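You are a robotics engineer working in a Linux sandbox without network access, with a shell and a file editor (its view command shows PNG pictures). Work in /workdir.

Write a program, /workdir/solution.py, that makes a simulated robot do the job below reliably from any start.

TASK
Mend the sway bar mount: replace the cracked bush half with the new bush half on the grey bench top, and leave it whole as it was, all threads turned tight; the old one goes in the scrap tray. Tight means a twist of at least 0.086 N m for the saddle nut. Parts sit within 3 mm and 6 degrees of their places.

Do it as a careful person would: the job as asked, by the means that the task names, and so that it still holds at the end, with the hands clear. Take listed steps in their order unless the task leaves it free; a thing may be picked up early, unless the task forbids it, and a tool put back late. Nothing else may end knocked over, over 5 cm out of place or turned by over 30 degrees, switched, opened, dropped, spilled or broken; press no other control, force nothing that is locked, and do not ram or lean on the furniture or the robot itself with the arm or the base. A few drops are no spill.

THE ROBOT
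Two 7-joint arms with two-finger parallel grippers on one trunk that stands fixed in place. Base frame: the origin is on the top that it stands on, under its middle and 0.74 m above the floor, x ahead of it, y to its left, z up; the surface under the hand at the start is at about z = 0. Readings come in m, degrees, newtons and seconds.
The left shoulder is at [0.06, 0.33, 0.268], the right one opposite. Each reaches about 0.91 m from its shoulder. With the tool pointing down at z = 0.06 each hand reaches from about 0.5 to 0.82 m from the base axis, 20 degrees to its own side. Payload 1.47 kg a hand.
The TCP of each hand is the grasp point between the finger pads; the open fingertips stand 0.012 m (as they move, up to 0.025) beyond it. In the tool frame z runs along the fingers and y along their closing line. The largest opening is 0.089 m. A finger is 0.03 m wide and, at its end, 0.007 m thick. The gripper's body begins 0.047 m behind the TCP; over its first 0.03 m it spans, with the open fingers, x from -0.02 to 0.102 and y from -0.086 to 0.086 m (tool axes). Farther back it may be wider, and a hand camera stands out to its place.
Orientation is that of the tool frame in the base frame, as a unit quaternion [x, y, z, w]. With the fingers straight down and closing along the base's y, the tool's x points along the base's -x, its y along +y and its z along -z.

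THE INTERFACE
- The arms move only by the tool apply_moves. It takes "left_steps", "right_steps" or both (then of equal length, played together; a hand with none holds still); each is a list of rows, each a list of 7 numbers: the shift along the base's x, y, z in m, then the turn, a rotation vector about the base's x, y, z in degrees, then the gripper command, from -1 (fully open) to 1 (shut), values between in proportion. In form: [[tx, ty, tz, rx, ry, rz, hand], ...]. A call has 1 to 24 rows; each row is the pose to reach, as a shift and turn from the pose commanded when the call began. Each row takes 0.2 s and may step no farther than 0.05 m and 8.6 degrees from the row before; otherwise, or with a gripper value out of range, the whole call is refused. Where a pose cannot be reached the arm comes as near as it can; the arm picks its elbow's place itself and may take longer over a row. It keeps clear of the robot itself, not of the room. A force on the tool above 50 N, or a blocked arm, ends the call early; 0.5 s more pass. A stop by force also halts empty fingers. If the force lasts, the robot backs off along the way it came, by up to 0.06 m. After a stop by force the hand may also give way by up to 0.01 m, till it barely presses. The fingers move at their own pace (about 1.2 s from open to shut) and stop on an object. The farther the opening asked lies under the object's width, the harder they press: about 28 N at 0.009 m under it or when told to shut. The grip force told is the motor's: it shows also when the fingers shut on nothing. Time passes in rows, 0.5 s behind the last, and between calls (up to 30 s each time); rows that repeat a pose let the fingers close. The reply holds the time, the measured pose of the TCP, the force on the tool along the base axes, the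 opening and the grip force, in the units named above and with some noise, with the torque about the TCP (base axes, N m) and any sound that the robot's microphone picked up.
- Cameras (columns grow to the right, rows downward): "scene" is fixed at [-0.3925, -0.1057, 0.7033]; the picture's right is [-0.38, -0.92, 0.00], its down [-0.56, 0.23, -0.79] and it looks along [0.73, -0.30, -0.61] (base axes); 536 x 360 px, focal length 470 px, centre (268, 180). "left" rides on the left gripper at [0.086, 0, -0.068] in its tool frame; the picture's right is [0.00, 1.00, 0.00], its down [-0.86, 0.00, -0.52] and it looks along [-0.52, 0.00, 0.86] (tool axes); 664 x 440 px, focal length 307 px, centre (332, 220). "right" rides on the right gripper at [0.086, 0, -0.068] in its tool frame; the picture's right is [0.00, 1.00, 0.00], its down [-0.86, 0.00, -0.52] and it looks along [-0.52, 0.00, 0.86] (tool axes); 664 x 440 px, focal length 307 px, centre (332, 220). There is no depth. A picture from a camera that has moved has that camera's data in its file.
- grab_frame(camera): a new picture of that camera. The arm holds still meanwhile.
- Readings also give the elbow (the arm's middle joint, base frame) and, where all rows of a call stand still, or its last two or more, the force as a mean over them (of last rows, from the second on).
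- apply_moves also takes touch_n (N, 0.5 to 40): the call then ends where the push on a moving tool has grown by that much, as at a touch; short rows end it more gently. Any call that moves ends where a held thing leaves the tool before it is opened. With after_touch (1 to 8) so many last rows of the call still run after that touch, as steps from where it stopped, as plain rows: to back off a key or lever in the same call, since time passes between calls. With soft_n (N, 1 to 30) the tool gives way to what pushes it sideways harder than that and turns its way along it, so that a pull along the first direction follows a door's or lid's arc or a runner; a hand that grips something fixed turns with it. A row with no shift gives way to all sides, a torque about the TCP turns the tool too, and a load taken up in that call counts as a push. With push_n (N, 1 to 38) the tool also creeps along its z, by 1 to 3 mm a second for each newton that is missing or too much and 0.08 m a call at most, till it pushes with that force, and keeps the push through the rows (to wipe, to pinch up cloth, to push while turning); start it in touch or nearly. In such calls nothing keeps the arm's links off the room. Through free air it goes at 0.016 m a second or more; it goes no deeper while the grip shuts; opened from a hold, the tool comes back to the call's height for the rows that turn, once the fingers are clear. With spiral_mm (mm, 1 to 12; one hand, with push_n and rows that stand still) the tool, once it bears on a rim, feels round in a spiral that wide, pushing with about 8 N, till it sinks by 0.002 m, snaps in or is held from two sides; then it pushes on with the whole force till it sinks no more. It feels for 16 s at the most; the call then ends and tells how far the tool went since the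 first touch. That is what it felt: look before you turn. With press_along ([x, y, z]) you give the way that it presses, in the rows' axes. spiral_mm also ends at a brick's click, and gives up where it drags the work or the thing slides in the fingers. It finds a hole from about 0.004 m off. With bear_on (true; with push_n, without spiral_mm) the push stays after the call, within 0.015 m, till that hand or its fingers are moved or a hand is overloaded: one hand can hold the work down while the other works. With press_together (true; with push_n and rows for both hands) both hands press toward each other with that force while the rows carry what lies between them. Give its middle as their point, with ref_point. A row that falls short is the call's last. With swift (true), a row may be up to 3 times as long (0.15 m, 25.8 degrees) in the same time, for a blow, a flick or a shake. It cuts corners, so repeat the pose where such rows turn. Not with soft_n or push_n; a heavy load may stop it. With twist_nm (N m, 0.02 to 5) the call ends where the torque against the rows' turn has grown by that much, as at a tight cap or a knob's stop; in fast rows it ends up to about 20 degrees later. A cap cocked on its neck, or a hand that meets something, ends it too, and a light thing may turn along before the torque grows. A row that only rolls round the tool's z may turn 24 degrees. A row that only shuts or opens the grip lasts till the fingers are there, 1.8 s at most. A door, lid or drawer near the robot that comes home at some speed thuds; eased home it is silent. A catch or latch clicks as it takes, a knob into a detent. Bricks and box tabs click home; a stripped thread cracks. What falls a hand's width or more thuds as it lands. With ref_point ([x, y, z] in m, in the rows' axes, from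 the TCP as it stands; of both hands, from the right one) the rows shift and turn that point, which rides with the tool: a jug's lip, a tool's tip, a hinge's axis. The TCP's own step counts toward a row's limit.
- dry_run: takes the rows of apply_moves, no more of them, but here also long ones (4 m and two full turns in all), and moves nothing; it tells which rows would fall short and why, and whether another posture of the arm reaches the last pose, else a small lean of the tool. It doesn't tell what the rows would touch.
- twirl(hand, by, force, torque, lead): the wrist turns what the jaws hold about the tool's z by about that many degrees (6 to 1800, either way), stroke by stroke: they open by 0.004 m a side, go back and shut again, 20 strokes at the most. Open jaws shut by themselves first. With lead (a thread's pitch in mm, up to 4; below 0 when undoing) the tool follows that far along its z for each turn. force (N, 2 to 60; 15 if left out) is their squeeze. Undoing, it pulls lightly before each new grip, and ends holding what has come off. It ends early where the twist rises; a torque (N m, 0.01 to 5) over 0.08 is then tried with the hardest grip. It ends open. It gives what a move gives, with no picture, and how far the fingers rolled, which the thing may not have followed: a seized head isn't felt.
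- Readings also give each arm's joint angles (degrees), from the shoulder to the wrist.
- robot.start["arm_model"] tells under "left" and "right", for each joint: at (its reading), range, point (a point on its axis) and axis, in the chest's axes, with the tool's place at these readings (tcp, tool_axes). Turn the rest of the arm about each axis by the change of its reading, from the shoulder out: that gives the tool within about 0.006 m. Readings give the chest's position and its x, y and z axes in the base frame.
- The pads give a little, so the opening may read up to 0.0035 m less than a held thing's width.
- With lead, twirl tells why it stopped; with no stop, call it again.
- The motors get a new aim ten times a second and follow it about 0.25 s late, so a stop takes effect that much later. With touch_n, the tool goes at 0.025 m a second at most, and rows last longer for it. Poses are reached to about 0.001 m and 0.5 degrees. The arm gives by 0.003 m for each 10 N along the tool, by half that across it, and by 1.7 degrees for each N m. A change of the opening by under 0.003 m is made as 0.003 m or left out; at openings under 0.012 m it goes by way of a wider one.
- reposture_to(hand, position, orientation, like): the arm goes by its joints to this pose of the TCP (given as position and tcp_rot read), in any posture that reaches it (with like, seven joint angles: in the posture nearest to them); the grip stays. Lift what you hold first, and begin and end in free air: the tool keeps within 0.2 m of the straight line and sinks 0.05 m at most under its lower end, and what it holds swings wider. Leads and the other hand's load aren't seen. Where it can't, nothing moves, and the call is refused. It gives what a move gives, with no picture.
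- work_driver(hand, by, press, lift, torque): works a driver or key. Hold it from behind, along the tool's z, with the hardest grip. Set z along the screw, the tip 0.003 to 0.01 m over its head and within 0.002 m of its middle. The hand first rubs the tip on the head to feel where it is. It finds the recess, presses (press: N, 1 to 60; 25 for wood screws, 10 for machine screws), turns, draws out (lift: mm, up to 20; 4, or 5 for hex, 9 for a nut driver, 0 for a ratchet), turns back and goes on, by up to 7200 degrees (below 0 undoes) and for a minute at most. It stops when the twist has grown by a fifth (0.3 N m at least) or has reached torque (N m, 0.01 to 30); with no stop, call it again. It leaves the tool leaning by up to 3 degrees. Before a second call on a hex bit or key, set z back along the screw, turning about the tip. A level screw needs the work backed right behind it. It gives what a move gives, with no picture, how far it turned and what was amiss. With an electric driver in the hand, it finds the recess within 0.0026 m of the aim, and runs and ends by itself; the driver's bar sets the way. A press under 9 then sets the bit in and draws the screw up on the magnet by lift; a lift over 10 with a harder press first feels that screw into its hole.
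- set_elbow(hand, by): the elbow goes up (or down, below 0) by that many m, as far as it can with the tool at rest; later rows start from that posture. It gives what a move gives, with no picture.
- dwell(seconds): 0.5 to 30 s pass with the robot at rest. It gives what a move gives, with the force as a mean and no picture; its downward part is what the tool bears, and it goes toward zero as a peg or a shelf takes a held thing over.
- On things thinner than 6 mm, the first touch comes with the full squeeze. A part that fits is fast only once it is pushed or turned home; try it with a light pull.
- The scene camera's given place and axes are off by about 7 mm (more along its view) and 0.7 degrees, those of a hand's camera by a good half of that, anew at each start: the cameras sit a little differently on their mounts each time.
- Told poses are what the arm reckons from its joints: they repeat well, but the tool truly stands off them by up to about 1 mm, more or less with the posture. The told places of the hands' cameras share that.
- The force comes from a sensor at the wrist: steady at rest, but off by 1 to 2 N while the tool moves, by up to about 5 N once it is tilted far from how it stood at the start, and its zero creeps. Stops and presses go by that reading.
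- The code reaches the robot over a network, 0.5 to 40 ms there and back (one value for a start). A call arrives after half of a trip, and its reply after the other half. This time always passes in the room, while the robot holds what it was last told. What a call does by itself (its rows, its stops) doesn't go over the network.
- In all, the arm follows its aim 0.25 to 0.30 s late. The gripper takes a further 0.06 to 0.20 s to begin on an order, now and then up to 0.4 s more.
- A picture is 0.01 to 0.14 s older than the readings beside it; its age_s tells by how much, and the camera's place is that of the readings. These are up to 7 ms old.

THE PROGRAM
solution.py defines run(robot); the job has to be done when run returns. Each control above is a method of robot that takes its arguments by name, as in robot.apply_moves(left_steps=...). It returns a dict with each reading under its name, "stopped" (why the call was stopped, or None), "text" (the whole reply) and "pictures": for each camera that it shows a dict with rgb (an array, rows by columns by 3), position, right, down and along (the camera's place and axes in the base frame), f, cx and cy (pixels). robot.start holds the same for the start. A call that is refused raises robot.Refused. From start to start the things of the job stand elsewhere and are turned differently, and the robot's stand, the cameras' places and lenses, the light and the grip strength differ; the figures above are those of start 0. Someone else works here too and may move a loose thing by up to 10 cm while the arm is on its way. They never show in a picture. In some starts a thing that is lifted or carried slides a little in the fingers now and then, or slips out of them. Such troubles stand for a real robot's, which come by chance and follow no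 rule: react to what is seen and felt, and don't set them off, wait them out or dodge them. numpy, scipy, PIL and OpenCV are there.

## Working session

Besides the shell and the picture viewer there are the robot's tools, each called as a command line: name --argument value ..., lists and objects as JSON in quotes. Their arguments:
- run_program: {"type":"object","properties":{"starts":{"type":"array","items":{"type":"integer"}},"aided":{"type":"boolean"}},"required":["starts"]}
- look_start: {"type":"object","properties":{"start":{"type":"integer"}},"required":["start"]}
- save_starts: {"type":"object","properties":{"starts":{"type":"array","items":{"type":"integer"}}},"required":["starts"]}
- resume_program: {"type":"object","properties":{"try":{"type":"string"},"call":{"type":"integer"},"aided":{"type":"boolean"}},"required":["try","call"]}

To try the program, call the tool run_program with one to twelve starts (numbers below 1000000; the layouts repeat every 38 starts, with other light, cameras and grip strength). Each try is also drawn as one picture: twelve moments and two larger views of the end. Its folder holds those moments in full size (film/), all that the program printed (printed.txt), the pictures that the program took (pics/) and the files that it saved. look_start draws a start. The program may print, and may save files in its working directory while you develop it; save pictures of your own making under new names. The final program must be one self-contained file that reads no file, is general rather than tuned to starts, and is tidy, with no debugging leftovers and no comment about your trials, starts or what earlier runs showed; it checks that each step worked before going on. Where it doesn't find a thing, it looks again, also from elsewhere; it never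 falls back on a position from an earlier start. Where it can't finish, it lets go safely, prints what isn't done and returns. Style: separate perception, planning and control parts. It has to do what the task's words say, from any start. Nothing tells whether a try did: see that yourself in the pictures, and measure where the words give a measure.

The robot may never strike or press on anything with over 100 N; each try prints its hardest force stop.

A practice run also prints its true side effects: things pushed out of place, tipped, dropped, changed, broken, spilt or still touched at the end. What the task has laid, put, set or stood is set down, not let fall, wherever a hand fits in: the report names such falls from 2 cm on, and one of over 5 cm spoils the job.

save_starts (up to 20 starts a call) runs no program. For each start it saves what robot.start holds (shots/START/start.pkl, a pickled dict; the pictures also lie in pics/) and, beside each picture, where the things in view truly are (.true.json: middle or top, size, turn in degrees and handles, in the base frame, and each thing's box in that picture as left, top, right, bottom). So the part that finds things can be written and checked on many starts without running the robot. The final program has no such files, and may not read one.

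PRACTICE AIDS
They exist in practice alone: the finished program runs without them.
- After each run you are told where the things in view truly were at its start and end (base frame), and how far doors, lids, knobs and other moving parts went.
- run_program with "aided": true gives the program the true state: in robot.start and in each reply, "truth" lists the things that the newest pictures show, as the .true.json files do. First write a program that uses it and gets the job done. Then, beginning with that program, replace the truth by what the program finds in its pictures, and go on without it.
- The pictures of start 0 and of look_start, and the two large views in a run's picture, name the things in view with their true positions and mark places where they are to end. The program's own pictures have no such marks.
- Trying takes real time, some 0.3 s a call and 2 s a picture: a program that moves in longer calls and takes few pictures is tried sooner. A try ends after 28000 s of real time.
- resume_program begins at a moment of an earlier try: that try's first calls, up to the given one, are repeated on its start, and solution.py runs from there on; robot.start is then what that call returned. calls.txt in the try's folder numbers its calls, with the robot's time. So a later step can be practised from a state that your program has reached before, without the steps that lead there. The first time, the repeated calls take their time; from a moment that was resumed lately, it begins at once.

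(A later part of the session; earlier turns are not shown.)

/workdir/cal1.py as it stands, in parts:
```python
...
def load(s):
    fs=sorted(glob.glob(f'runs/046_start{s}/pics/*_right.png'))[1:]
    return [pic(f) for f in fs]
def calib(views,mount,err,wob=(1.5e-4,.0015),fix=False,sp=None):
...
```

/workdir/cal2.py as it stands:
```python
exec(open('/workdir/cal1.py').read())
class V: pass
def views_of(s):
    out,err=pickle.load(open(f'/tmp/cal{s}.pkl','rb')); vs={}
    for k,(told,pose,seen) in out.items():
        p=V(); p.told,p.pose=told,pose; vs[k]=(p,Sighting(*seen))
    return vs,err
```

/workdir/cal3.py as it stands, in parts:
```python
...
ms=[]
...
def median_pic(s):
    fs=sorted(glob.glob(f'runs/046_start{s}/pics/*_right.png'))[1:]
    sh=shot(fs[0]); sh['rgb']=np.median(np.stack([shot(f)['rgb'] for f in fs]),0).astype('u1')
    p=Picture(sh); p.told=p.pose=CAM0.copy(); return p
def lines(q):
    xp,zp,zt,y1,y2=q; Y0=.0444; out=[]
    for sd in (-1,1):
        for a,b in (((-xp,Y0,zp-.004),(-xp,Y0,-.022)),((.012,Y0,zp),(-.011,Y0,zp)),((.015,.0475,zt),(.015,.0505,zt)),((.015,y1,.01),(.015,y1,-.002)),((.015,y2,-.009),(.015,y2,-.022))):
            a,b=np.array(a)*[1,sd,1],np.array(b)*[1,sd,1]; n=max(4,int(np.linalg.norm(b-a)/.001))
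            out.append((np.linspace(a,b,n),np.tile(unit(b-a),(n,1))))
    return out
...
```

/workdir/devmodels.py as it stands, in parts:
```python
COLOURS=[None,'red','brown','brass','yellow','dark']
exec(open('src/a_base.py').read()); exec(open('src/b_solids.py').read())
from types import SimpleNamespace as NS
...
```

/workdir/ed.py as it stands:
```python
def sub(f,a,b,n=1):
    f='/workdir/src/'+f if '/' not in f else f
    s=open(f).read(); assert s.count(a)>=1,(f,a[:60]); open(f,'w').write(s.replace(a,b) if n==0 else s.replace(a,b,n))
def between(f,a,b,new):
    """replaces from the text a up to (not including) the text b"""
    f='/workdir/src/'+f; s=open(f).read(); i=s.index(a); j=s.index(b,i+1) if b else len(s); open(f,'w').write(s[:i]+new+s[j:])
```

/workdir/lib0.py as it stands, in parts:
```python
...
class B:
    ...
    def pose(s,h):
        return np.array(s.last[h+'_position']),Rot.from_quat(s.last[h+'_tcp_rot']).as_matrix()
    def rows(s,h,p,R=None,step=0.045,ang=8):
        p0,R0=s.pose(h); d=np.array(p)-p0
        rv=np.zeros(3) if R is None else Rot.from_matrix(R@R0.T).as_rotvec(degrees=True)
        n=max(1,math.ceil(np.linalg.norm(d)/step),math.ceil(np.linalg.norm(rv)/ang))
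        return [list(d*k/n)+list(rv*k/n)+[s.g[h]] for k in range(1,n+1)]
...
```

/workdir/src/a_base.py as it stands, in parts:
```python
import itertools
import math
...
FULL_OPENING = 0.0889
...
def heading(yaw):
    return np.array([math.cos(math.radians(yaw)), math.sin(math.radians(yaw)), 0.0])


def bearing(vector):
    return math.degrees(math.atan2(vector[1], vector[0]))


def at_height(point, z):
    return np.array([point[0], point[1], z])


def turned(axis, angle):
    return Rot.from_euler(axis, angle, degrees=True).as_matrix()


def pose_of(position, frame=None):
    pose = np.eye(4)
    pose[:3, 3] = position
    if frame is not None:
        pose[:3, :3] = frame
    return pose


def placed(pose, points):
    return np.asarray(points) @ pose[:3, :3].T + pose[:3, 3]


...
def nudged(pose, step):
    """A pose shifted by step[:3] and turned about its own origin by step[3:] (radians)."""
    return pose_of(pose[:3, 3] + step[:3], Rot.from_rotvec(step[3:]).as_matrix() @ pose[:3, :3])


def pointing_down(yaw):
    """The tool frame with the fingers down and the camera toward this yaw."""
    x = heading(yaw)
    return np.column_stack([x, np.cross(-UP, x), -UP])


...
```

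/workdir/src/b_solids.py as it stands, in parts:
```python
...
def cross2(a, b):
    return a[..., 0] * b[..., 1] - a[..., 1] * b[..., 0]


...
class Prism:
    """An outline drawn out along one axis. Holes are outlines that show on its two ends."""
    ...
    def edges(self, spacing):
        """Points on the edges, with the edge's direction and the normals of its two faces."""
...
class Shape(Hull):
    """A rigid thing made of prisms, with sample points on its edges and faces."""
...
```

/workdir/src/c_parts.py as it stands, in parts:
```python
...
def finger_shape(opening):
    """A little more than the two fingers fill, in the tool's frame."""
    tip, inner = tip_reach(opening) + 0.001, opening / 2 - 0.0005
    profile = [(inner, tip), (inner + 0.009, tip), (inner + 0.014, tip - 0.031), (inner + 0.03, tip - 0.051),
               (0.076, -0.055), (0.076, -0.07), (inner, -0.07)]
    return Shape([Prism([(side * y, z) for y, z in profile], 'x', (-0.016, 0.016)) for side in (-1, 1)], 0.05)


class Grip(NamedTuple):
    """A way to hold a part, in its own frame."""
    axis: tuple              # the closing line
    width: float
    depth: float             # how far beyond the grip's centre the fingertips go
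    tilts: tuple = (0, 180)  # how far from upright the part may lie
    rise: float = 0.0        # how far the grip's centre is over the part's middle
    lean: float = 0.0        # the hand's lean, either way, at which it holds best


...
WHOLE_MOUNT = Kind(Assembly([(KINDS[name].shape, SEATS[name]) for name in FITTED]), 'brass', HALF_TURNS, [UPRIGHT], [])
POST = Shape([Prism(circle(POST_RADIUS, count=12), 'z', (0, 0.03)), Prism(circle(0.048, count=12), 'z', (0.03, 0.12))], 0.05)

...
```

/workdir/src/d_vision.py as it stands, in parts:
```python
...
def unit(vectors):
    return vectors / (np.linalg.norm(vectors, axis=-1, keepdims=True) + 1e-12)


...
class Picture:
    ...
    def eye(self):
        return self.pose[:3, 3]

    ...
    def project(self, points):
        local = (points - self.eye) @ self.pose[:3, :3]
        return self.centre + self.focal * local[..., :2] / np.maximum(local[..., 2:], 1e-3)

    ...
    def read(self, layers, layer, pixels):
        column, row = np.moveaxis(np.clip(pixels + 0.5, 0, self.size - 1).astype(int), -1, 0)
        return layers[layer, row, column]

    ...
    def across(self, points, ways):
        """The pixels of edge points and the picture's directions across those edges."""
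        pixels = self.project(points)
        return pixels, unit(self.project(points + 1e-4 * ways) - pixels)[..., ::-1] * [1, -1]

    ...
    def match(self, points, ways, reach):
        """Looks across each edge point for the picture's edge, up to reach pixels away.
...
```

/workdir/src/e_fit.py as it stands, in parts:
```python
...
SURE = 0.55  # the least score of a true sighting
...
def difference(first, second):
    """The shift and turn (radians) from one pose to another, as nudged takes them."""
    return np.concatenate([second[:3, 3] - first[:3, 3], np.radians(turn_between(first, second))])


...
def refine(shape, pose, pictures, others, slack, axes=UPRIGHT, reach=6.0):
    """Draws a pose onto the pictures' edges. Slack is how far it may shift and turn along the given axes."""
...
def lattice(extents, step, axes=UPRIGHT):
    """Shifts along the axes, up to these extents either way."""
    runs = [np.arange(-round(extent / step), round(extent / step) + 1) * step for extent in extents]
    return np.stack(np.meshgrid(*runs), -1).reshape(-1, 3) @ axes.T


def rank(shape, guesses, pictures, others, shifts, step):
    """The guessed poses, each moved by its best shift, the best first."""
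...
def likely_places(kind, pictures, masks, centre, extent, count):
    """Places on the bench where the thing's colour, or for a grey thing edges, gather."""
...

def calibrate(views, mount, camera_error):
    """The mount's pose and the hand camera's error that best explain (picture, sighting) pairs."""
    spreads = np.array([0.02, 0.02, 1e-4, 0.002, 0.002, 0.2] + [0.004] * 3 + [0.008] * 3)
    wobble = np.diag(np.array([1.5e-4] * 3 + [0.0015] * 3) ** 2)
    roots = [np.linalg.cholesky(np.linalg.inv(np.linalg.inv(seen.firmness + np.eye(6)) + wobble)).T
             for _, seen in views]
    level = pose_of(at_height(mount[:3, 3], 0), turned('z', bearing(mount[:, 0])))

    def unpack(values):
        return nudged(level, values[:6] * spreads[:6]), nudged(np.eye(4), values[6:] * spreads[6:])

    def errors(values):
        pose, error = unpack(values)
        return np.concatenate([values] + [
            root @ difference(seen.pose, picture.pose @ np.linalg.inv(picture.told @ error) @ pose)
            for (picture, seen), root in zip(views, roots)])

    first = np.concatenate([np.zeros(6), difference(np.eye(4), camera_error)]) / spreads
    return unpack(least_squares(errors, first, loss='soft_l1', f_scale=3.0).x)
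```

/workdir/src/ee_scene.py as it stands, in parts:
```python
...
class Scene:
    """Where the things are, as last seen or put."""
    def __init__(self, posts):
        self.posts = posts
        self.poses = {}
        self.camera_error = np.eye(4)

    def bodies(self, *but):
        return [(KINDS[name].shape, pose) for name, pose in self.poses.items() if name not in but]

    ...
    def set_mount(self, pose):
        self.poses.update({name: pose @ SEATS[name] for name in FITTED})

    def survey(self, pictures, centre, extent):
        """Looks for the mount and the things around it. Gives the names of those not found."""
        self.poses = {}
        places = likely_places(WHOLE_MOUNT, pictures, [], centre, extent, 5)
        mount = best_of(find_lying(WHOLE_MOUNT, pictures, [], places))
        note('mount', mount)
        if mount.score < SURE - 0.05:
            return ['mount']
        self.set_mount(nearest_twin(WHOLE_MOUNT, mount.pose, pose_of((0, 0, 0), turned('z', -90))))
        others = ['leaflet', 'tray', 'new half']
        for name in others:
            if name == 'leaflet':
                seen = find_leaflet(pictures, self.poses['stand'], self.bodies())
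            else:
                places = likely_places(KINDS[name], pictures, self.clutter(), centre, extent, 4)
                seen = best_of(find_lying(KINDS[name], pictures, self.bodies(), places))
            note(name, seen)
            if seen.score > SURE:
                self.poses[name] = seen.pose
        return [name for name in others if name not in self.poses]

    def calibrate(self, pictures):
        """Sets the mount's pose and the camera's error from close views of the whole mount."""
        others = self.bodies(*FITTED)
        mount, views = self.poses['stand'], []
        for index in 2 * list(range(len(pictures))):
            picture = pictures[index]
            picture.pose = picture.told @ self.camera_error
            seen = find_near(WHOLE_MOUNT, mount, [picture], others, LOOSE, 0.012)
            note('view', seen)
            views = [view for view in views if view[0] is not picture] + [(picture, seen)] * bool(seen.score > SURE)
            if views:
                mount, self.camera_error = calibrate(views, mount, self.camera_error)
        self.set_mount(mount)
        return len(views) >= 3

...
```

View /tmp/a.png

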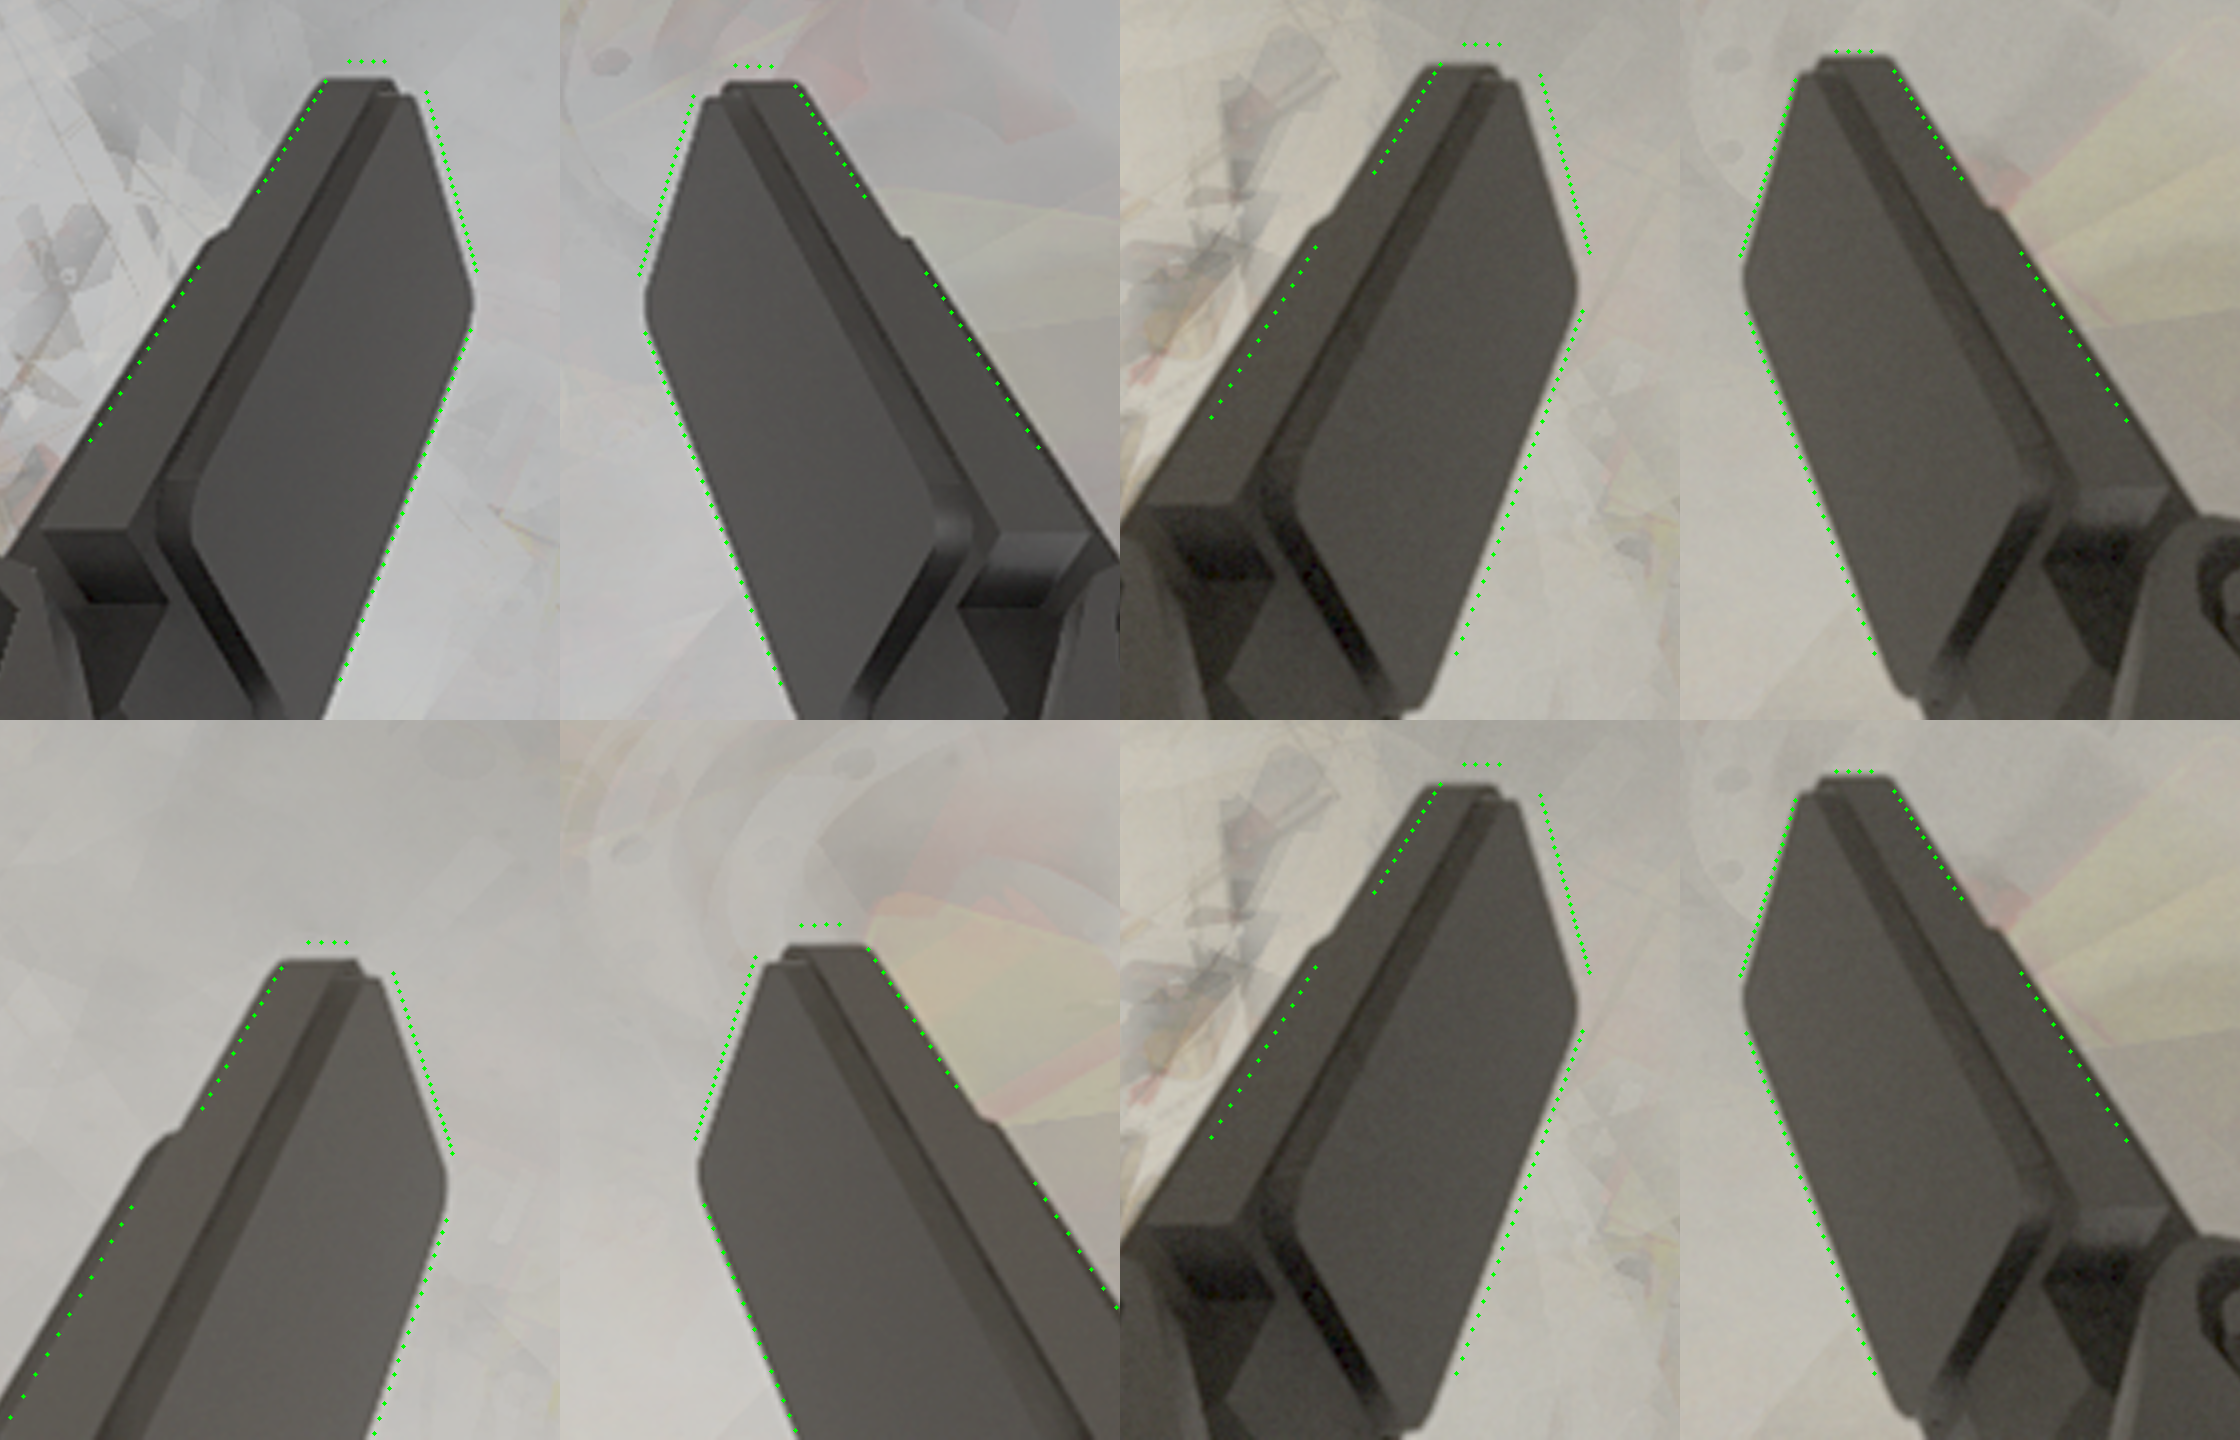

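```bash
cd /workdir && cat > cal4.py <<'E'
exec(open('/workdir/cal3.py').read().split('if __name'+'__')[0])
q0=np.array([.0135,.010,.0112,.0521,.0535])
obs={}; cams={}; V_={}; init={}
for s in S:
    vs,_=views_of(s); m,e=calib(list(vs.values()),TRUE,np.eye(4),(4e-4,.002)); p=median_pic(s); p.told=ms[s]; p.pose=p.told@e
    # draw onto silhouettes
    for reach in (6,4,3,2):
      for it in range(3):
        pts=np.vstack([a for a,_ in lines(q0)]); ws=np.vstack([b for _,b in lines(q0)])
        off,pulls,w=p.match(pts,ws,reach); rows=np.hstack([pulls,np.cross(pts,pulls)])
        step=np.linalg.solve(rows.T@(rows*w[:,None])+np.diag([1e6]*3+[1e4]*3),rows.T@(w*off))
        p.pose=np.linalg.inv(nudged(np.eye(4),step))@p.pose
    o=[]
    for pts,ws in lines(q0):
        off,_,w=p.match(pts,ws,2.5); px,n=p.across(pts,ws); px=px+off[:,None]*n
        o.append(px[(w>0.02)&(px[:,1]<436)])
    print(s,[len(x) for x in o]); obs[s]=o; cams[s]=p; V_[s]=vs; init[s]=(m,e)
def fres(s,q,e):
    p=cams[s]; p.pose=p.told@e; r=[]
    for (pts,ws),o in zip(lines(q),obs[s]):
        a,b=p.project(pts[[0,-1]]); r.append(cross2(unit(b-a),o-a))
    return r
def roots_of(vs,wob): 
    W=lambda k:np.diag(np.array([wob[0]*(3 if k<3 else 1)]*3+[wob[1]*(2 if k<3 else 1)]*3)**2)
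    return {k:np.linalg.cholesky(np.linalg.inv(np.linalg.inv(seen.firmness+np.eye(6))+W(k))).T for k,(p,seen) in vs.items()}
R={s:roots_of(V_[s],(4e-4,.003)) for s in S}
SP=np.array([.02,.02,1e-3,.005,.005,.2]+[.005]*3+[.008]*3)
def res(x):
    q=q0+x[:5]*1e-3; out=[]
    for i,s in enumerate(S):
        v=x[5+12*i:17+12*i]; m=nudged(TRUE,v[:6]*SP[:6]); e=nudged(np.eye(4),v[6:]*SP[6:])
        out+=[v]+[R[s][k]@difference(seen.pose,p.pose@np.linalg.inv(p.told@e)@m) for k,(p,seen) in V_[s].items()]+[r/1.0 for r in fres(s,q,e)]
    return np.concatenate(out)
x0=np.concatenate([np.zeros(5)]+[np.r_[np.zeros(6),difference(np.eye(4),init[s][1])/SP[6:]] for s in S])
x=least_squares(res,x0,loss='soft_l1',f_scale=3,max_nfev=12).x
q=q0+x[:5]*1e-3; print('q',1000*q); best={}
for i,s in enumerate(S):
    v=x[5+12*i:17+12*i]*SP*1000; e=nudged(np.eye(4),v[6:]/1000); m=nudged(TRUE,v[:6]/1000); best[s]=e
    rs=np.array([difference(m,p.told@e@np.linalg.inv(p.pose)@seen.pose) for p,seen in V_[s].values()])*1000
    print(s,'mount',v[:6].round(1),'cam',v[6:].round(1),'rms',np.sqrt((rs[3:]**2).mean(0)).round(1))
    print('    px',np.array([r.mean() for r in fres(s,q,e)]).round(2))
pickle.dump((q,best),open('/tmp/fing.pkl','wb'))
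print('TCP shift (tool frame) of the present calibration against the joint one')
for s in S:
    m,e=calib([V_[s][k] for k in range(3,8)],TRUE,np.eye(4)); T=ms[s]@e@np.linalg.inv(ms[s]@best[s])
    print(s,(1000*(placed(T,(0,0,.025))-(0,0,.025))).round(2),(1000*difference(np.eye(4),T)[3:]).round(1))
E
time python3 cal4.py
```

```text
7 [27, 23, 4, 12, 13, 27, 23, 4, 12, 13]
8 [15, 23, 4, 12, 12, 15, 23, 4, 12, 13]
9 [27, 23, 4, 12, 13, 27, 23, 4, 12, 13]
11 [21, 23, 4, 12, 13, 21, 23, 4, 12, 13]
2 [22, 23, 4, 12, 13, 22, 23, 4, 12, 13]
14 [25, 23, 4, 12, 13, 25, 23, 4, 12, 13]
16 [27, 23, 4, 12, 13, 27, 23, 4, 12, 13]
18 [27, 23, 4, 12, 13, 27, 23, 4, 12, 13]
q [13.9831867   9.78818689 10.0546386  52.15669207 53.07315677]
7 mount [-3.9 -0.6  0.7 -1.9  9.9 -0.7] cam [-0.8  0.6 -0.1 -9.  11.1  1.8] rms [0.7 0.9 0.4 4.1 5.  1.4]
    px [ 0.03  0.16 -0.38 -0.17  0.09 -0.34 -0.   -0.5   0.19  0.14]
8 mount [-0.1  0.9  0.8  1.9 -0.2  1.5] cam [-1.4 -8.5  9.  15.1  0.6 10.3] rms [0.3 0.2 0.2 2.9 3.2 1. ]
    px [-0.32 -0.2  -0.32 -0.5   0.98 -0.11 -0.08  0.18  0.23  0.08]
9 mount [ 0.3  1.3  1.   4.  -0.2 -2.7] cam [-0.2  6.9  0.7 -1.5  6.5  4.2] rms [0.3 0.4 0.3 3.9 3.9 1.1]
    px [ 0.04 -0.15  0.37  0.4  -0.18 -0.11 -0.27 -0.24 -0.33  0.74]
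11 mount [ 1.5 -0.1  0.6 -2.2 -0.1 -2.7] cam [ 2.7 -3.   8.4  6.3  1.2  1.6] rms [0.3 0.3 0.4 4.3 4.3 1.5]
    px [ 0.45 -0.01  0.24  0.26 -0.72 -0.24  0.    0.14  0.44 -0.14]
2 mount [ 0.6  0.6  1.3  0.7 -0.4  0. ] cam [-0.9 -2.   7.8  7.5 -2.7 -2.4] rms [0.1 0.3 0.2 3.7 1.9 1.1]
    px [-0.26 -0.15  0.08  0.18  0.24  0.11 -0.11  0.01 -0.44  0.48]
14 mount [ 0.1  0.6  0.3 -0.7 -0.9 -1. ] cam [-0.1 -2.4  2.   6.9 -5.8 -2.5] rms [0.2 0.4 0.2 3.6 2.6 1. ]
    px [-0.21 -0.12 -0.26 -0.09  0.49  0.13 -0.05  0.09  0.11 -0.19]
16 mount [ 0.2  0.6  0.9 -0.7 -0.  -1.7] cam [ 2.1 -0.9  2.7 -1.1  5.4  0.3] rms [0.3 0.3 0.1 3.7 3.3 1.3]
    px [ 0.    0.02  0.19  0.3  -0.29  0.12  0.02 -0.01  0.15 -0.26]
18 mount [-0.4 -0.2  0.3 -1.5  2.7 -1.7] cam [-0.6 -0.8  0.8 -5.  -1.1 -2.9] rms [0.3 0.3 0.1 3.3 3.3 1.1]
    px [-0.22 -0.02 -0.13 -0.02  0.33 -0.01 -0.01 -0.02 -0.02  0.16]
TCP shift (tool frame) of the present calibration against the joint one
7 [0.06 0.39 0.54] [ 2.   3.9 16.1]
8 [ 0.01 -0.21  0.73] [-3.   0.1  1.9]
9 [0.01 0.06 0.96] [-3.6  0.5  8.3]
11 [-0.44  0.19  0.71] [ 0.7 -0.  -0.3]
2 [-0.27 -0.04  1.36] [-1.8  0.8  6.2]
14 [0.29 0.05 0.39] [-0.9 -2.   7.4]
16 [-0.01 -0.15  0.97] [-0.6  0.3  6.2]
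18 [-0.05  0.05  0.35] [-0.3  0.5  8.8]
real	0m11.350s
user	0m12.130s
sys	0m0.268s
```

```bash
cd /workdir && sed -i 's/^SP=np.array(\[.02,.02,1e-3,/SP=np.array([.02,.02,4e-4,/' cal4.py && python3 cal4.py | tail -27
```

```text
18 [27, 23, 4, 12, 13, 27, 23, 4, 12, 13]
q [13.96520516 10.32172801 10.60618624 52.16868836 53.08796366]
7 mount [-3.9 -0.6  0.1 -1.8 10.  -0.7] cam [-0.8  0.3  0.3 -9.1 11.1  1.8] rms [0.7 0.9 0.4 4.1 5.  1.4]
    px [ 0.03  0.16 -0.38 -0.17  0.08 -0.34 -0.   -0.5   0.19  0.15]
8 mount [-0.1  0.9  0.2  1.9 -0.1  1.5] cam [-1.4 -8.8  9.5 14.9  0.6 10.3] rms [0.3 0.2 0.3 2.9 3.2 1. ]
    px [-0.32 -0.2  -0.32 -0.51  0.98 -0.11 -0.08  0.18  0.23  0.08]
9 mount [ 0.3  1.3  0.4  4.1 -0.1 -2.7] cam [-0.2  6.6  1.1 -1.6  6.5  4.2] rms [0.3 0.4 0.3 3.9 3.9 1.1]
    px [ 0.03 -0.16  0.38  0.4  -0.18 -0.11 -0.26 -0.26 -0.33  0.74]
11 mount [ 1.5 -0.1  0.1 -2.1  0.  -2.7] cam [ 2.7 -3.4  8.9  6.1  1.3  1.5] rms [0.3 0.3 0.4 4.3 4.3 1.5]
    px [ 0.45 -0.01  0.24  0.27 -0.72 -0.24 -0.01  0.14  0.44 -0.14]
2 mount [ 0.5  0.6  0.7  0.8 -0.2  0. ] cam [-0.9 -2.3  8.3  7.3 -2.7 -2.4] rms [0.1 0.3 0.2 3.7 1.9 1.1]
    px [-0.26 -0.17  0.1   0.18  0.24  0.12 -0.09 -0.01 -0.44  0.48]
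14 mount [ 0.   0.6 -0.2 -0.6 -0.7 -1. ] cam [-0.1 -2.7  2.4  6.7 -5.8 -2.5] rms [0.2 0.4 0.2 3.6 2.6 1. ]
    px [-0.21 -0.1  -0.28 -0.09  0.49  0.13 -0.07  0.11  0.11 -0.19]
16 mount [ 0.2  0.6  0.4 -0.6  0.1 -1.6] cam [ 2.1 -1.2  3.2 -1.3  5.4  0.3] rms [0.3 0.3 0.2 3.8 3.3 1.3]
    px [ 0.    0.01  0.2   0.29 -0.29  0.12  0.03 -0.02  0.15 -0.26]
18 mount [-0.4 -0.2 -0.2 -1.4  2.9 -1.7] cam [-0.6 -1.1  1.3 -5.2 -1.1 -2.9] rms [0.3 0.3 0.1 3.4 3.3 1.1]
    px [-0.22 -0.   -0.15 -0.02  0.33 -0.01 -0.03  0.   -0.02  0.15]
TCP shift (tool frame) of the present calibration against the joint one
7 [0.04 0.39 0.  ] [ 2.   4.  16.1]
8 [-0.   -0.21  0.2 ] [-3.   0.3  1.9]
9 [-0.01  0.06  0.42] [-3.6  0.7  8.3]
11 [-0.45  0.19  0.18] [ 0.7  0.2 -0.3]
2 [-0.29 -0.04  0.81] [-1.8  1.   6.2]
14 [ 0.27  0.05 -0.13] [-0.8 -1.8  7.4]
16 [-0.02 -0.15  0.44] [-0.6  0.5  6.3]
18 [-0.06  0.05 -0.17] [-0.3  0.6  8.8]
```

```bash
cd /workdir && cp -r src /tmp/src_046
python3 - <<'E'
exec(open('ed.py').read())
sub('src/c_parts.py','''class Grip(NamedTuple):''','''def finger_ends():
    """The outline of the open fingers' ends, as the hand's camera sees it."""
    inner = FULL_OPENING / 2
    profile = [(inner, -0.06), (inner, 0.0105), (0.0522, 0.0108), (0.0522, -0.005), (0.0531, -0.006), (0.0531, -0.06)]
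    ends = Shape([Prism([(side * y, z) for y, z in profile], 'x', (-0.014, 0.015), 'dark') for side in (-1, 1)], 0.001)
    ends.edges = ends.edges[ends.edges[:, 0, 2] > -0.022]
    ends.sharp = np.zeros(len(ends.edges), bool)
    return ends


class Grip(NamedTuple):''')
sub('src/c_parts.py','''POST = Shape(''','''FINGER_ENDS = finger_ends()
POST = Shape(''')
between('src/e_fit.py','def calibrate(views, mount, camera_error):','    first = np.concatenate([np.zeros(6), diff','''def find_fingers(picture):
    """The open fingers, which tell how the camera sits on the hand. Gives the picture as it was used, too."""
    picture = copy.copy(picture)
    picture.blockers = []
    shifts = lattice((0.012, 0.012, 0.016), 0.002, picture.pose[:3, :3])
    rough = rank(FINGER_ENDS, [picture.tool], [picture], [], shifts, 0.002)[0]
    return picture, refine(FINGER_ENDS, rough, [picture], [], np.repeat([0.01, 0.015], 3))


def calibrate(finger_views, mount_views, mount, camera_error):
    """The mount's pose and the hand camera's error that best explain (picture, sighting) pairs."""
    spreads = np.array([0.02, 0.02, 1e-4, 0.005, 0.005, 0.2] + [0.005] * 3 + [0.008] * 3)
    wobble = np.diag(np.array([3e-4] * 3 + [0.002] * 3) ** 2)
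    views = finger_views + mount_views
    roots = [np.linalg.cholesky(np.linalg.inv(np.linalg.inv(seen.firmness + np.eye(6)) + wobble)).T
             for _, seen in views]
    level = levelled(mount)

    def unpack(values):
        return nudged(level, values[:6] * spreads[:6]), nudged(np.eye(4), values[6:] * spreads[6:])

    def errors(values):
        pose, error = unpack(values)
        truths = [picture.tool for picture, _ in finger_views] + [pose] * len(mount_views)
        return np.concatenate([values] + [
            root @ difference(seen.pose, picture.pose @ np.linalg.inv(picture.told @ error) @ truth)
            for (picture, seen), root, truth in zip(views, roots, truths)])

''')
sub('src/a_base.py','import itertools','import copy\nimport itertools')
sub('src/a_base.py','def pointing_down(yaw):','''def levelled(pose):
    """A pose set upright on the bench."""
    return pose_of(at_height(pose[:3, 3], 0), turned('z', bearing(pose[:, 0])))


def pointing_down(yaw):''')
sub('src/ee_scene.py','''        self.camera_error = np.eye(4)

''','''        self.camera_error = np.eye(4)
        self.finger_views = []

''')
sub('src/ee_scene.py','''        self.poses = {}
        places = likely_places(WHOLE''','''        self.poses = {}
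        self.see_fingers(pictures)
        places = likely_places(WHOLE''')
sub('src/ee_scene.py','''    def survey(self''','''    def see_fingers(self, pictures):
        """Sets the camera's error, roughly, from the pictures that show the open fingers best."""
        views = sorted(map(find_fingers, pictures), key=lambda view: -view[1].score)
        self.finger_views = [view for view in views[:2] if view[1].score > SURE]
        self.camera_error = calibrate(self.finger_views, [], np.eye(4), np.eye(4))[1]
        note('fingers', *[seen for _, seen in views], 1000 * difference(np.eye(4), self.camera_error))
        for picture in pictures:
            picture.pose = picture.told @ self.camera_error

    def survey(self''')
sub('src/ee_scene.py','calibrate(views, mount, self.camera_error)\n        self.set_mount(mount)','calibrate(self.finger_views, views, mount, self.camera_error)\n        self.set_mount(levelled(mount))')
E
tail -12 src/e_fit.py; cat ed.py
cat > cal5.py <<'E'
exec(open('/workdir/cal3.py').read().split('if __name'+'__')[0])
q,best=pickle.load(open('/tmp/fing.pkl','rb'))
verbose=len(sys.argv)>9
def note(*a):
    if a[0] in('fingers','mount','tray','leaflet','new half'): print('  ',a[0],*['e%.2f c%.2f n%d'%(x.edges,x.colour,x.count) if isinstance(x,Sighting) else x.round(1) for x in a[1:]])
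col=np.array([.06,-.33,0])
for s in map(int,sys.argv[1:]):
    P=load(s)
    for p in P: p.tool=p.told@np.linalg.inv(ms[s]); p.blockers=[(finger_shape(.0888),p.tool)]
    sc=Scene([np.zeros(3),col,col*[1,-1,1]]); print('start',s,(1000*difference(np.eye(4),best[s])).round(1)); t=time.time()
    print('  missing',sc.survey(P[:3],col+.28*heading(30),.55),round(time.time()-t,1),(1000*difference(TRUE,sc.poses['stand'])).round(1))
    print('  ',sc.calibrate(P[3:8]),(1000*difference(TRUE,sc.poses['stand'])).round(1))
    T=ms[s]@sc.camera_error@np.linalg.inv(ms[s]@best[s]); print('   tcp',(1000*(placed(T,(0,0,.025))-(0,0,.025))).round(2),(1000*difference(np.eye(4),T)[3:]).round(1))
E
(python3 cal5.py 7 8 9 11 > /tmp/o1 2>&1 & python3 cal5.py 2 14 16 18 > /tmp/o2 2>&1; wait); cat /tmp/o1 /tmp/o2
```

```text
    def unpack(values):
        return nudged(level, values[:6] * spreads[:6]), nudged(np.eye(4), values[6:] * spreads[6:])

    def errors(values):
        pose, error = unpack(values)
        return np.concatenate([values] + [
            root @ difference(seen.pose, picture.pose @ np.linalg.inv(picture.told @ error) @ pose)
            for (picture, seen), root in zip(views, roots)])

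    first = np.concatenate([np.zeros(6), difference(np.eye(4), camera_error)]) / spreads
    return unpack(least_squares(errors, first, loss='soft_l1', f_scale=3.0).x)
def sub(f,a,b,n=1):
    f='/workdir/src/'+f if '/' not in f else f
    s=open(f).read(); assert s.count(a)>=1,(f,a[:60]); open(f,'w').write(s.replace(a,b) if n==0 else s.replace(a,b,n))
def between(f,a,b,new):
    """replaces from the text a up to (not including) the text b"""
    f='/workdir/src/'+f; s=open(f).read(); i=s.index(a); j=s.index(b,i+1) if b else len(s); open(f,'w').write(s[:i]+new+s[j:])
start 7 [-0.8  0.3  0.3 -9.1 11.1  1.8]
   mount e0.58 c0.83 n3277
   leaflet e0.61 c0.77 n595
   tray e0.55 c0.85 n435
   new half e0.78 c0.93 n157
  missing [] 8.1 [ 3.8  8.1 -0.1  1.6 -0.5  3.1]
   True [ -3.5  -1.2   0.1  -3.    3.8 -17.7]
   tcp [-0.03  0.42  0.05] [ 2.7  5.3 18.3]
start 8 [-1.4 -8.8  9.5 14.9  0.6 10.3]
   mount e0.43 c0.73 n3440
   leaflet e0.45 c0.68 n583
   tray e0.78 c0.82 n385
   new half e0.59 c0.93 n60
  missing ['leaflet'] 11.7 [-15.9  -9.8   0.1  -0.1   0.2   0.2]
   True [-0.   0.8  0.  -0.3 -0.2 -0.5]
   tcp [-0.   -0.21  0.2 ] [-3.   0.1  1.8]
start 9 [-0.2  6.6  1.1 -1.6  6.5  4.2]
   mount e0.61 c0.86 n3258
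   leaflet e0.74 c0.83 n573
   tray e0.75 c0.75 n138
   new half e0.59 c0.91 n370
  missing [] 10.4 [ 5.   4.7 -0.4 -0.3  1.9 -5.8]
   True [  0.3   0.8   0.    0.6  -0.7 -11.6]
   tcp [0.04 0.06 0.39] [-3.5  0.3  9.2]
start 11 [ 2.7 -3.4  8.9  6.1  1.3  1.5]
   mount e0.44 c0.78 n3353
   leaflet e0.74 c0.81 n545
   tray e0.65 c0.84 n279
   new half e0.47 c0.94 n163
  missing [] 8.8 [-9.4 -3.1  0.1  0.3  0.9 -9.5]
   True [ 1.3  0.1  0.  -1.7 -1.6 -2.4]
   tcp [-0.43  0.2   0.16] [ 0.9  0.1 -0.4]
start 2 [-0.9 -2.3  8.3  7.3 -2.7 -2.4]
   mount e0.48 c0.79 n3320
   leaflet e0.80 c0.83 n602
   tray e0.77 c0.89 n264
   new half e0.80 c0.91 n228
  missing [] 8.4 [ -3.2  -8.8   0.2   0.7   0.8 -10.4]
   True [ 0.4  0.5  0.  -1.3 -0.8 -5.7]
   tcp [-0.29 -0.03  0.82] [-1.7  0.9  6.1]
start 14 [-0.1 -2.7  2.4  6.7 -5.8 -2.5]
   mount e0.57 c0.86 n3305
   leaflet e0.76 c0.83 n602
   tray e0.77 c0.86 n311
   new half e0.62 c0.89 n402
  missing [] 10.8 [-3.8 -3.7  0.5 -0.2 -1.2 -1.4]
   True [ 0.   0.4  0.  -1.3  0.2 -8.1]
   tcp [ 0.28  0.05 -0.14] [-0.8 -1.9  7.4]
start 16 [ 2.1 -1.2  3.2 -1.3  5.4  0.3]
   mount e0.59 c0.84 n3313
   leaflet e0.76 c0.82 n636
   tray e0.74 c0.75 n280
   new half e0.81 c0.99 n209
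  missing [] 7.2 [-3.4  3.2  0.   0.6  0.9 -7.2]
   True [ 0.4  0.7 -0.  -1.1 -1.  -7.9]
   tcp [-0.04 -0.14  0.44] [-0.7  0.8  6.5]
start 18 [-0.6 -1.1  1.3 -5.2 -1.1 -2.9]
   mount e0.78 c0.90 n3298
   leaflet e0.85 c0.82 n591
   tray e0.76 c0.82 n331
   new half e0.78 c0.92 n574
  missing [] 9.2 [ 1.   0.3 -0.4  0.5  0.8 -5. ]
   True [ -0.4  -0.2   0.   -2.4   1.4 -11.5]
   tcp [-0.05  0.06 -0.18] [-0.2  0.6 10.2]Traceback (most recent call last):
  File "<stdin>", line 15, in <module>
  File "<string>", line 6, in between
FileNotFoundError: [Errno 2] No such file or directory: '/workdir/src/src/e_fit.py'
```

```bash
cd /workdir && python3 - <<'E'
exec(open('ed.py').read())
between('e_fit.py','def calibrate(views, mount, camera_error):','    first = np.concatenate([np.zeros(6), diff','''def find_fingers(picture):
    """The open fingers, which tell how the camera sits on the hand. Gives the picture as it was used, too."""
    picture = copy.copy(picture)
    picture.blockers = []
    shifts = lattice((0.012, 0.012, 0.016), 0.002, picture.pose[:3, :3])
    rough = rank(FINGER_ENDS, [picture.tool], [picture], [], shifts, 0.002)[0]
    return picture, refine(FINGER_ENDS, rough, [picture], [], np.repeat([0.01, 0.015], 3))


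def calibrate(finger_views, mount_views, mount, camera_error):
    """The mount's pose and the hand camera's error that best explain (picture, sighting) pairs."""
    spreads = np.array([0.02, 0.02, 1e-4, 0.005, 0.005, 0.2] + [0.005] * 3 + [0.008] * 3)
    wobble = np.diag(np.array([3e-4] * 3 + [0.002] * 3) ** 2)
    views = finger_views + mount_views
    roots = [np.linalg.cholesky(np.linalg.inv(np.linalg.inv(seen.firmness + np.eye(6)) + wobble)).T
             for _, seen in views]
    level = levelled(mount)

    def unpack(values):
        return nudged(level, values[:6] * spreads[:6]), nudged(np.eye(4), values[6:] * spreads[6:])

    def errors(values):
        pose, error = unpack(values)
        truths = [picture.tool for picture, _ in finger_views] + [pose] * len(mount_views)
        return np.concatenate([values] + [
            root @ difference(seen.pose, picture.pose @ np.linalg.inv(picture.told @ error) @ truth)
            for (picture, seen), root, truth in zip(views, roots, truths)])

''')
sub('src/a_base.py','import itertools','import copy\nimport itertools')
sub('src/a_base.py','def pointing_down(yaw):','''def levelled(pose):
    """A pose set upright on the bench."""
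    return pose_of(at_height(pose[:3, 3], 0), turned('z', bearing(pose[:, 0])))


def pointing_down(yaw):''')
sub('src/ee_scene.py','''        self.camera_error = np.eye(4)

''','''        self.camera_error = np.eye(4)
        self.finger_views = []

''')
sub('src/ee_scene.py','''        self.poses = {}
        places = likely_places(WHOLE''','''        self.poses = {}
        self.see_fingers(pictures)
        places = likely_places(WHOLE''')
sub('src/ee_scene.py','''    def survey(self''','''    def see_fingers(self, pictures):
        """Sets the camera's error, roughly, from the pictures that show the open fingers best."""
        views = sorted(map(find_fingers, pictures), key=lambda view: -view[1].score)
        self.finger_views = [view for view in views[:2] if view[1].score > SURE]
        self.camera_error = calibrate(self.finger_views, [], np.eye(4), np.eye(4))[1]
        note('fingers', *[seen for _, seen in views], 1000 * difference(np.eye(4), self.camera_error))
        for picture in pictures:
            picture.pose = picture.told @ self.camera_error

    def survey(self''')
sub('src/ee_scene.py','calibrate(views, mount, self.camera_error)\n        self.set_mount(mount)','calibrate(self.finger_views, views, mount, self.camera_error)\n        self.set_mount(levelled(mount))')
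E
(python3 cal5.py 7 8 9 11 > /tmp/o1 2>&1 & python3 cal5.py 2 14 16 18 > /tmp/o2 2>&1; wait); cat /tmp/o1 /tmp/o2
```

```text
start 7 [-0.8  0.3  0.3 -9.1 11.1  1.8]
   fingers e0.92 c0.99 n204 e0.91 c0.99 n204 e0.90 c1.00 n204 [ 0.4  0.7  0.2 -3.2  3.5  5.8]
   mount e0.60 c0.84 n3285
   leaflet e0.63 c0.78 n590
   tray e0.60 c0.85 n434
   new half e0.78 c0.92 n157
  missing [] 8.2 [ 2.7  6.8  0.   0.8 -0.1  0.1]
   True [-3.5 -1.3  0.   0.   0.  -6.8]
   tcp [0.05 0.29 0.15] [1.4 5.  6.6]
start 8 [-1.4 -8.8  9.5 14.9  0.6 10.3]
   fingers e0.92 c1.00 n179 e0.90 c1.00 n179 e0.87 c1.00 n179 [-0.9 -8.9  9.5 15.3 -3.6 10.6]
   mount e0.76 c0.90 n3327
   leaflet e0.83 c0.83 n558
   tray e0.75 c0.86 n385
   new half e0.72 c0.88 n376
  missing [] 10.2 [-0.5  3.1 -0.4  1.4  1.   2.2]
   True [-0.   0.8  0.   0.   0.   1.7]
   tcp [ 0.02 -0.01  0.19] [-1.3  0.1 -0.3]
start 9 [-0.2  6.6  1.1 -1.6  6.5  4.2]
   fingers e0.94 c0.99 n204 e0.93 c0.99 n204 e0.91 c0.99 n204 [ 0.4  6.   1.4 -6.7  0.7  4. ]
   mount e0.69 c0.90 n3319
   leaflet e0.81 c0.82 n555
   tray e0.73 c0.75 n139
   new half e0.73 c0.95 n367
  missing [] 9.4 [-1.7  1.3  0.6 -0.3 -0.   5.1]
   True [ 0.3  1.   0.   0.   0.  -2.6]
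   tcp [-0.01  0.14  0.33] [-1.6  0.4  0.1]
start 11 [ 2.7 -3.4  8.9  6.1  1.3  1.5]
   fingers e0.94 c0.99 n192 e0.91 c1.00 n192 e0.90 c0.99 n192 [ 2.3 -3.7  9.1  3.   3.9 -0.2]
   mount e0.70 c0.90 n3302
   leaflet e0.79 c0.83 n533
   tray e0.76 c0.87 n282
   new half e0.73 c0.89 n152
  missing [] 9.1 [ 0.1 -2.6  0.2 -0.9  1.1 -4.4]
   True [ 1.4  0.1  0.   0.   0.  -1.7]
   tcp [-0.2   0.02  0.15] [-0.1 -0.6 -0.9]
start 2 [-0.9 -2.3  8.3  7.3 -2.7 -2.4]
   fingers e0.92 c0.99 n194 e0.92 c1.00 n194 e0.92 c1.00 n194 [-0.5 -2.7  8.5  3.5 -6.3 -2.1]
   mount e0.75 c0.87 n3325
   leaflet e0.83 c0.85 n613
   tray e0.76 c0.93 n292
   new half e0.80 c0.88 n227
  missing [] 8.6 [-1.1  0.8  0.9  0.3  0.3  2.9]
   True [ 0.5  0.6  0.   0.   0.  -1.1]
   tcp [-0.11  0.07  0.54] [-0.2 -0.3  1.4]
start 14 [-0.1 -2.7  2.4  6.7 -5.8 -2.5]
   fingers e0.93 c1.00 n201 e0.93 c1.00 n201 e0.92 c1.00 n201 [ 0.1 -2.7  2.5  8.1 -7.5 -2.2]
   mount e0.76 c0.90 n3294
   leaflet e0.85 c0.81 n611
   tray e0.66 c0.82 n311
   new half e0.76 c0.88 n390
  missing [] 9.7 [ 0.4  1.6 -0.5  0.6  0.6 -0.4]
   True [ 0.   0.4  0.   0.   0.  -2.5]
   tcp [ 0.06  0.08 -0.  ] [-0.  -0.4  1.8]
start 16 [ 2.1 -1.2  3.2 -1.3  5.4  0.3]
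   fingers e0.94 c1.00 n204 e0.92 c1.00 n204 e0.92 c0.99 n204 [ 2.  -1.2  3.2 -0.8  5.7 -0.2]
   mount e0.76 c0.91 n3286
   leaflet e0.87 c0.84 n626
   tray e0.74 c0.79 n281
   new half e0.79 c0.99 n209
  missing [] 7.1 [ 0.2 -0.  -0.2  0.1  1.  -2.3]
   True [ 0.3  0.7  0.   0.   0.  -2. ]
   tcp [ 0.   -0.05  0.3 ] [-0.1 -0.   0.7]
start 18 [-0.6 -1.1  1.3 -5.2 -1.1 -2.9]
   fingers e0.94 c1.00 n204 e0.94 c1.00 n204 e0.93 c0.99 n204 [-0.1 -0.8  1.2 -1.7 -4.7 -1.4]
   mount e0.74 c0.89 n3303
   leaflet e0.80 c0.83 n593
   tray e0.73 c0.82 n335
   new half e0.71 c0.92 n576
  missing [] 9.4 [ 0.4  2.5 -0.2  0.4 -0.2  0.3]
   True [-0.4 -0.3  0.   0.   0.  -5. ]
   tcp [-0.02  0.1  -0.04] [0.4 0.9 3.7]
```

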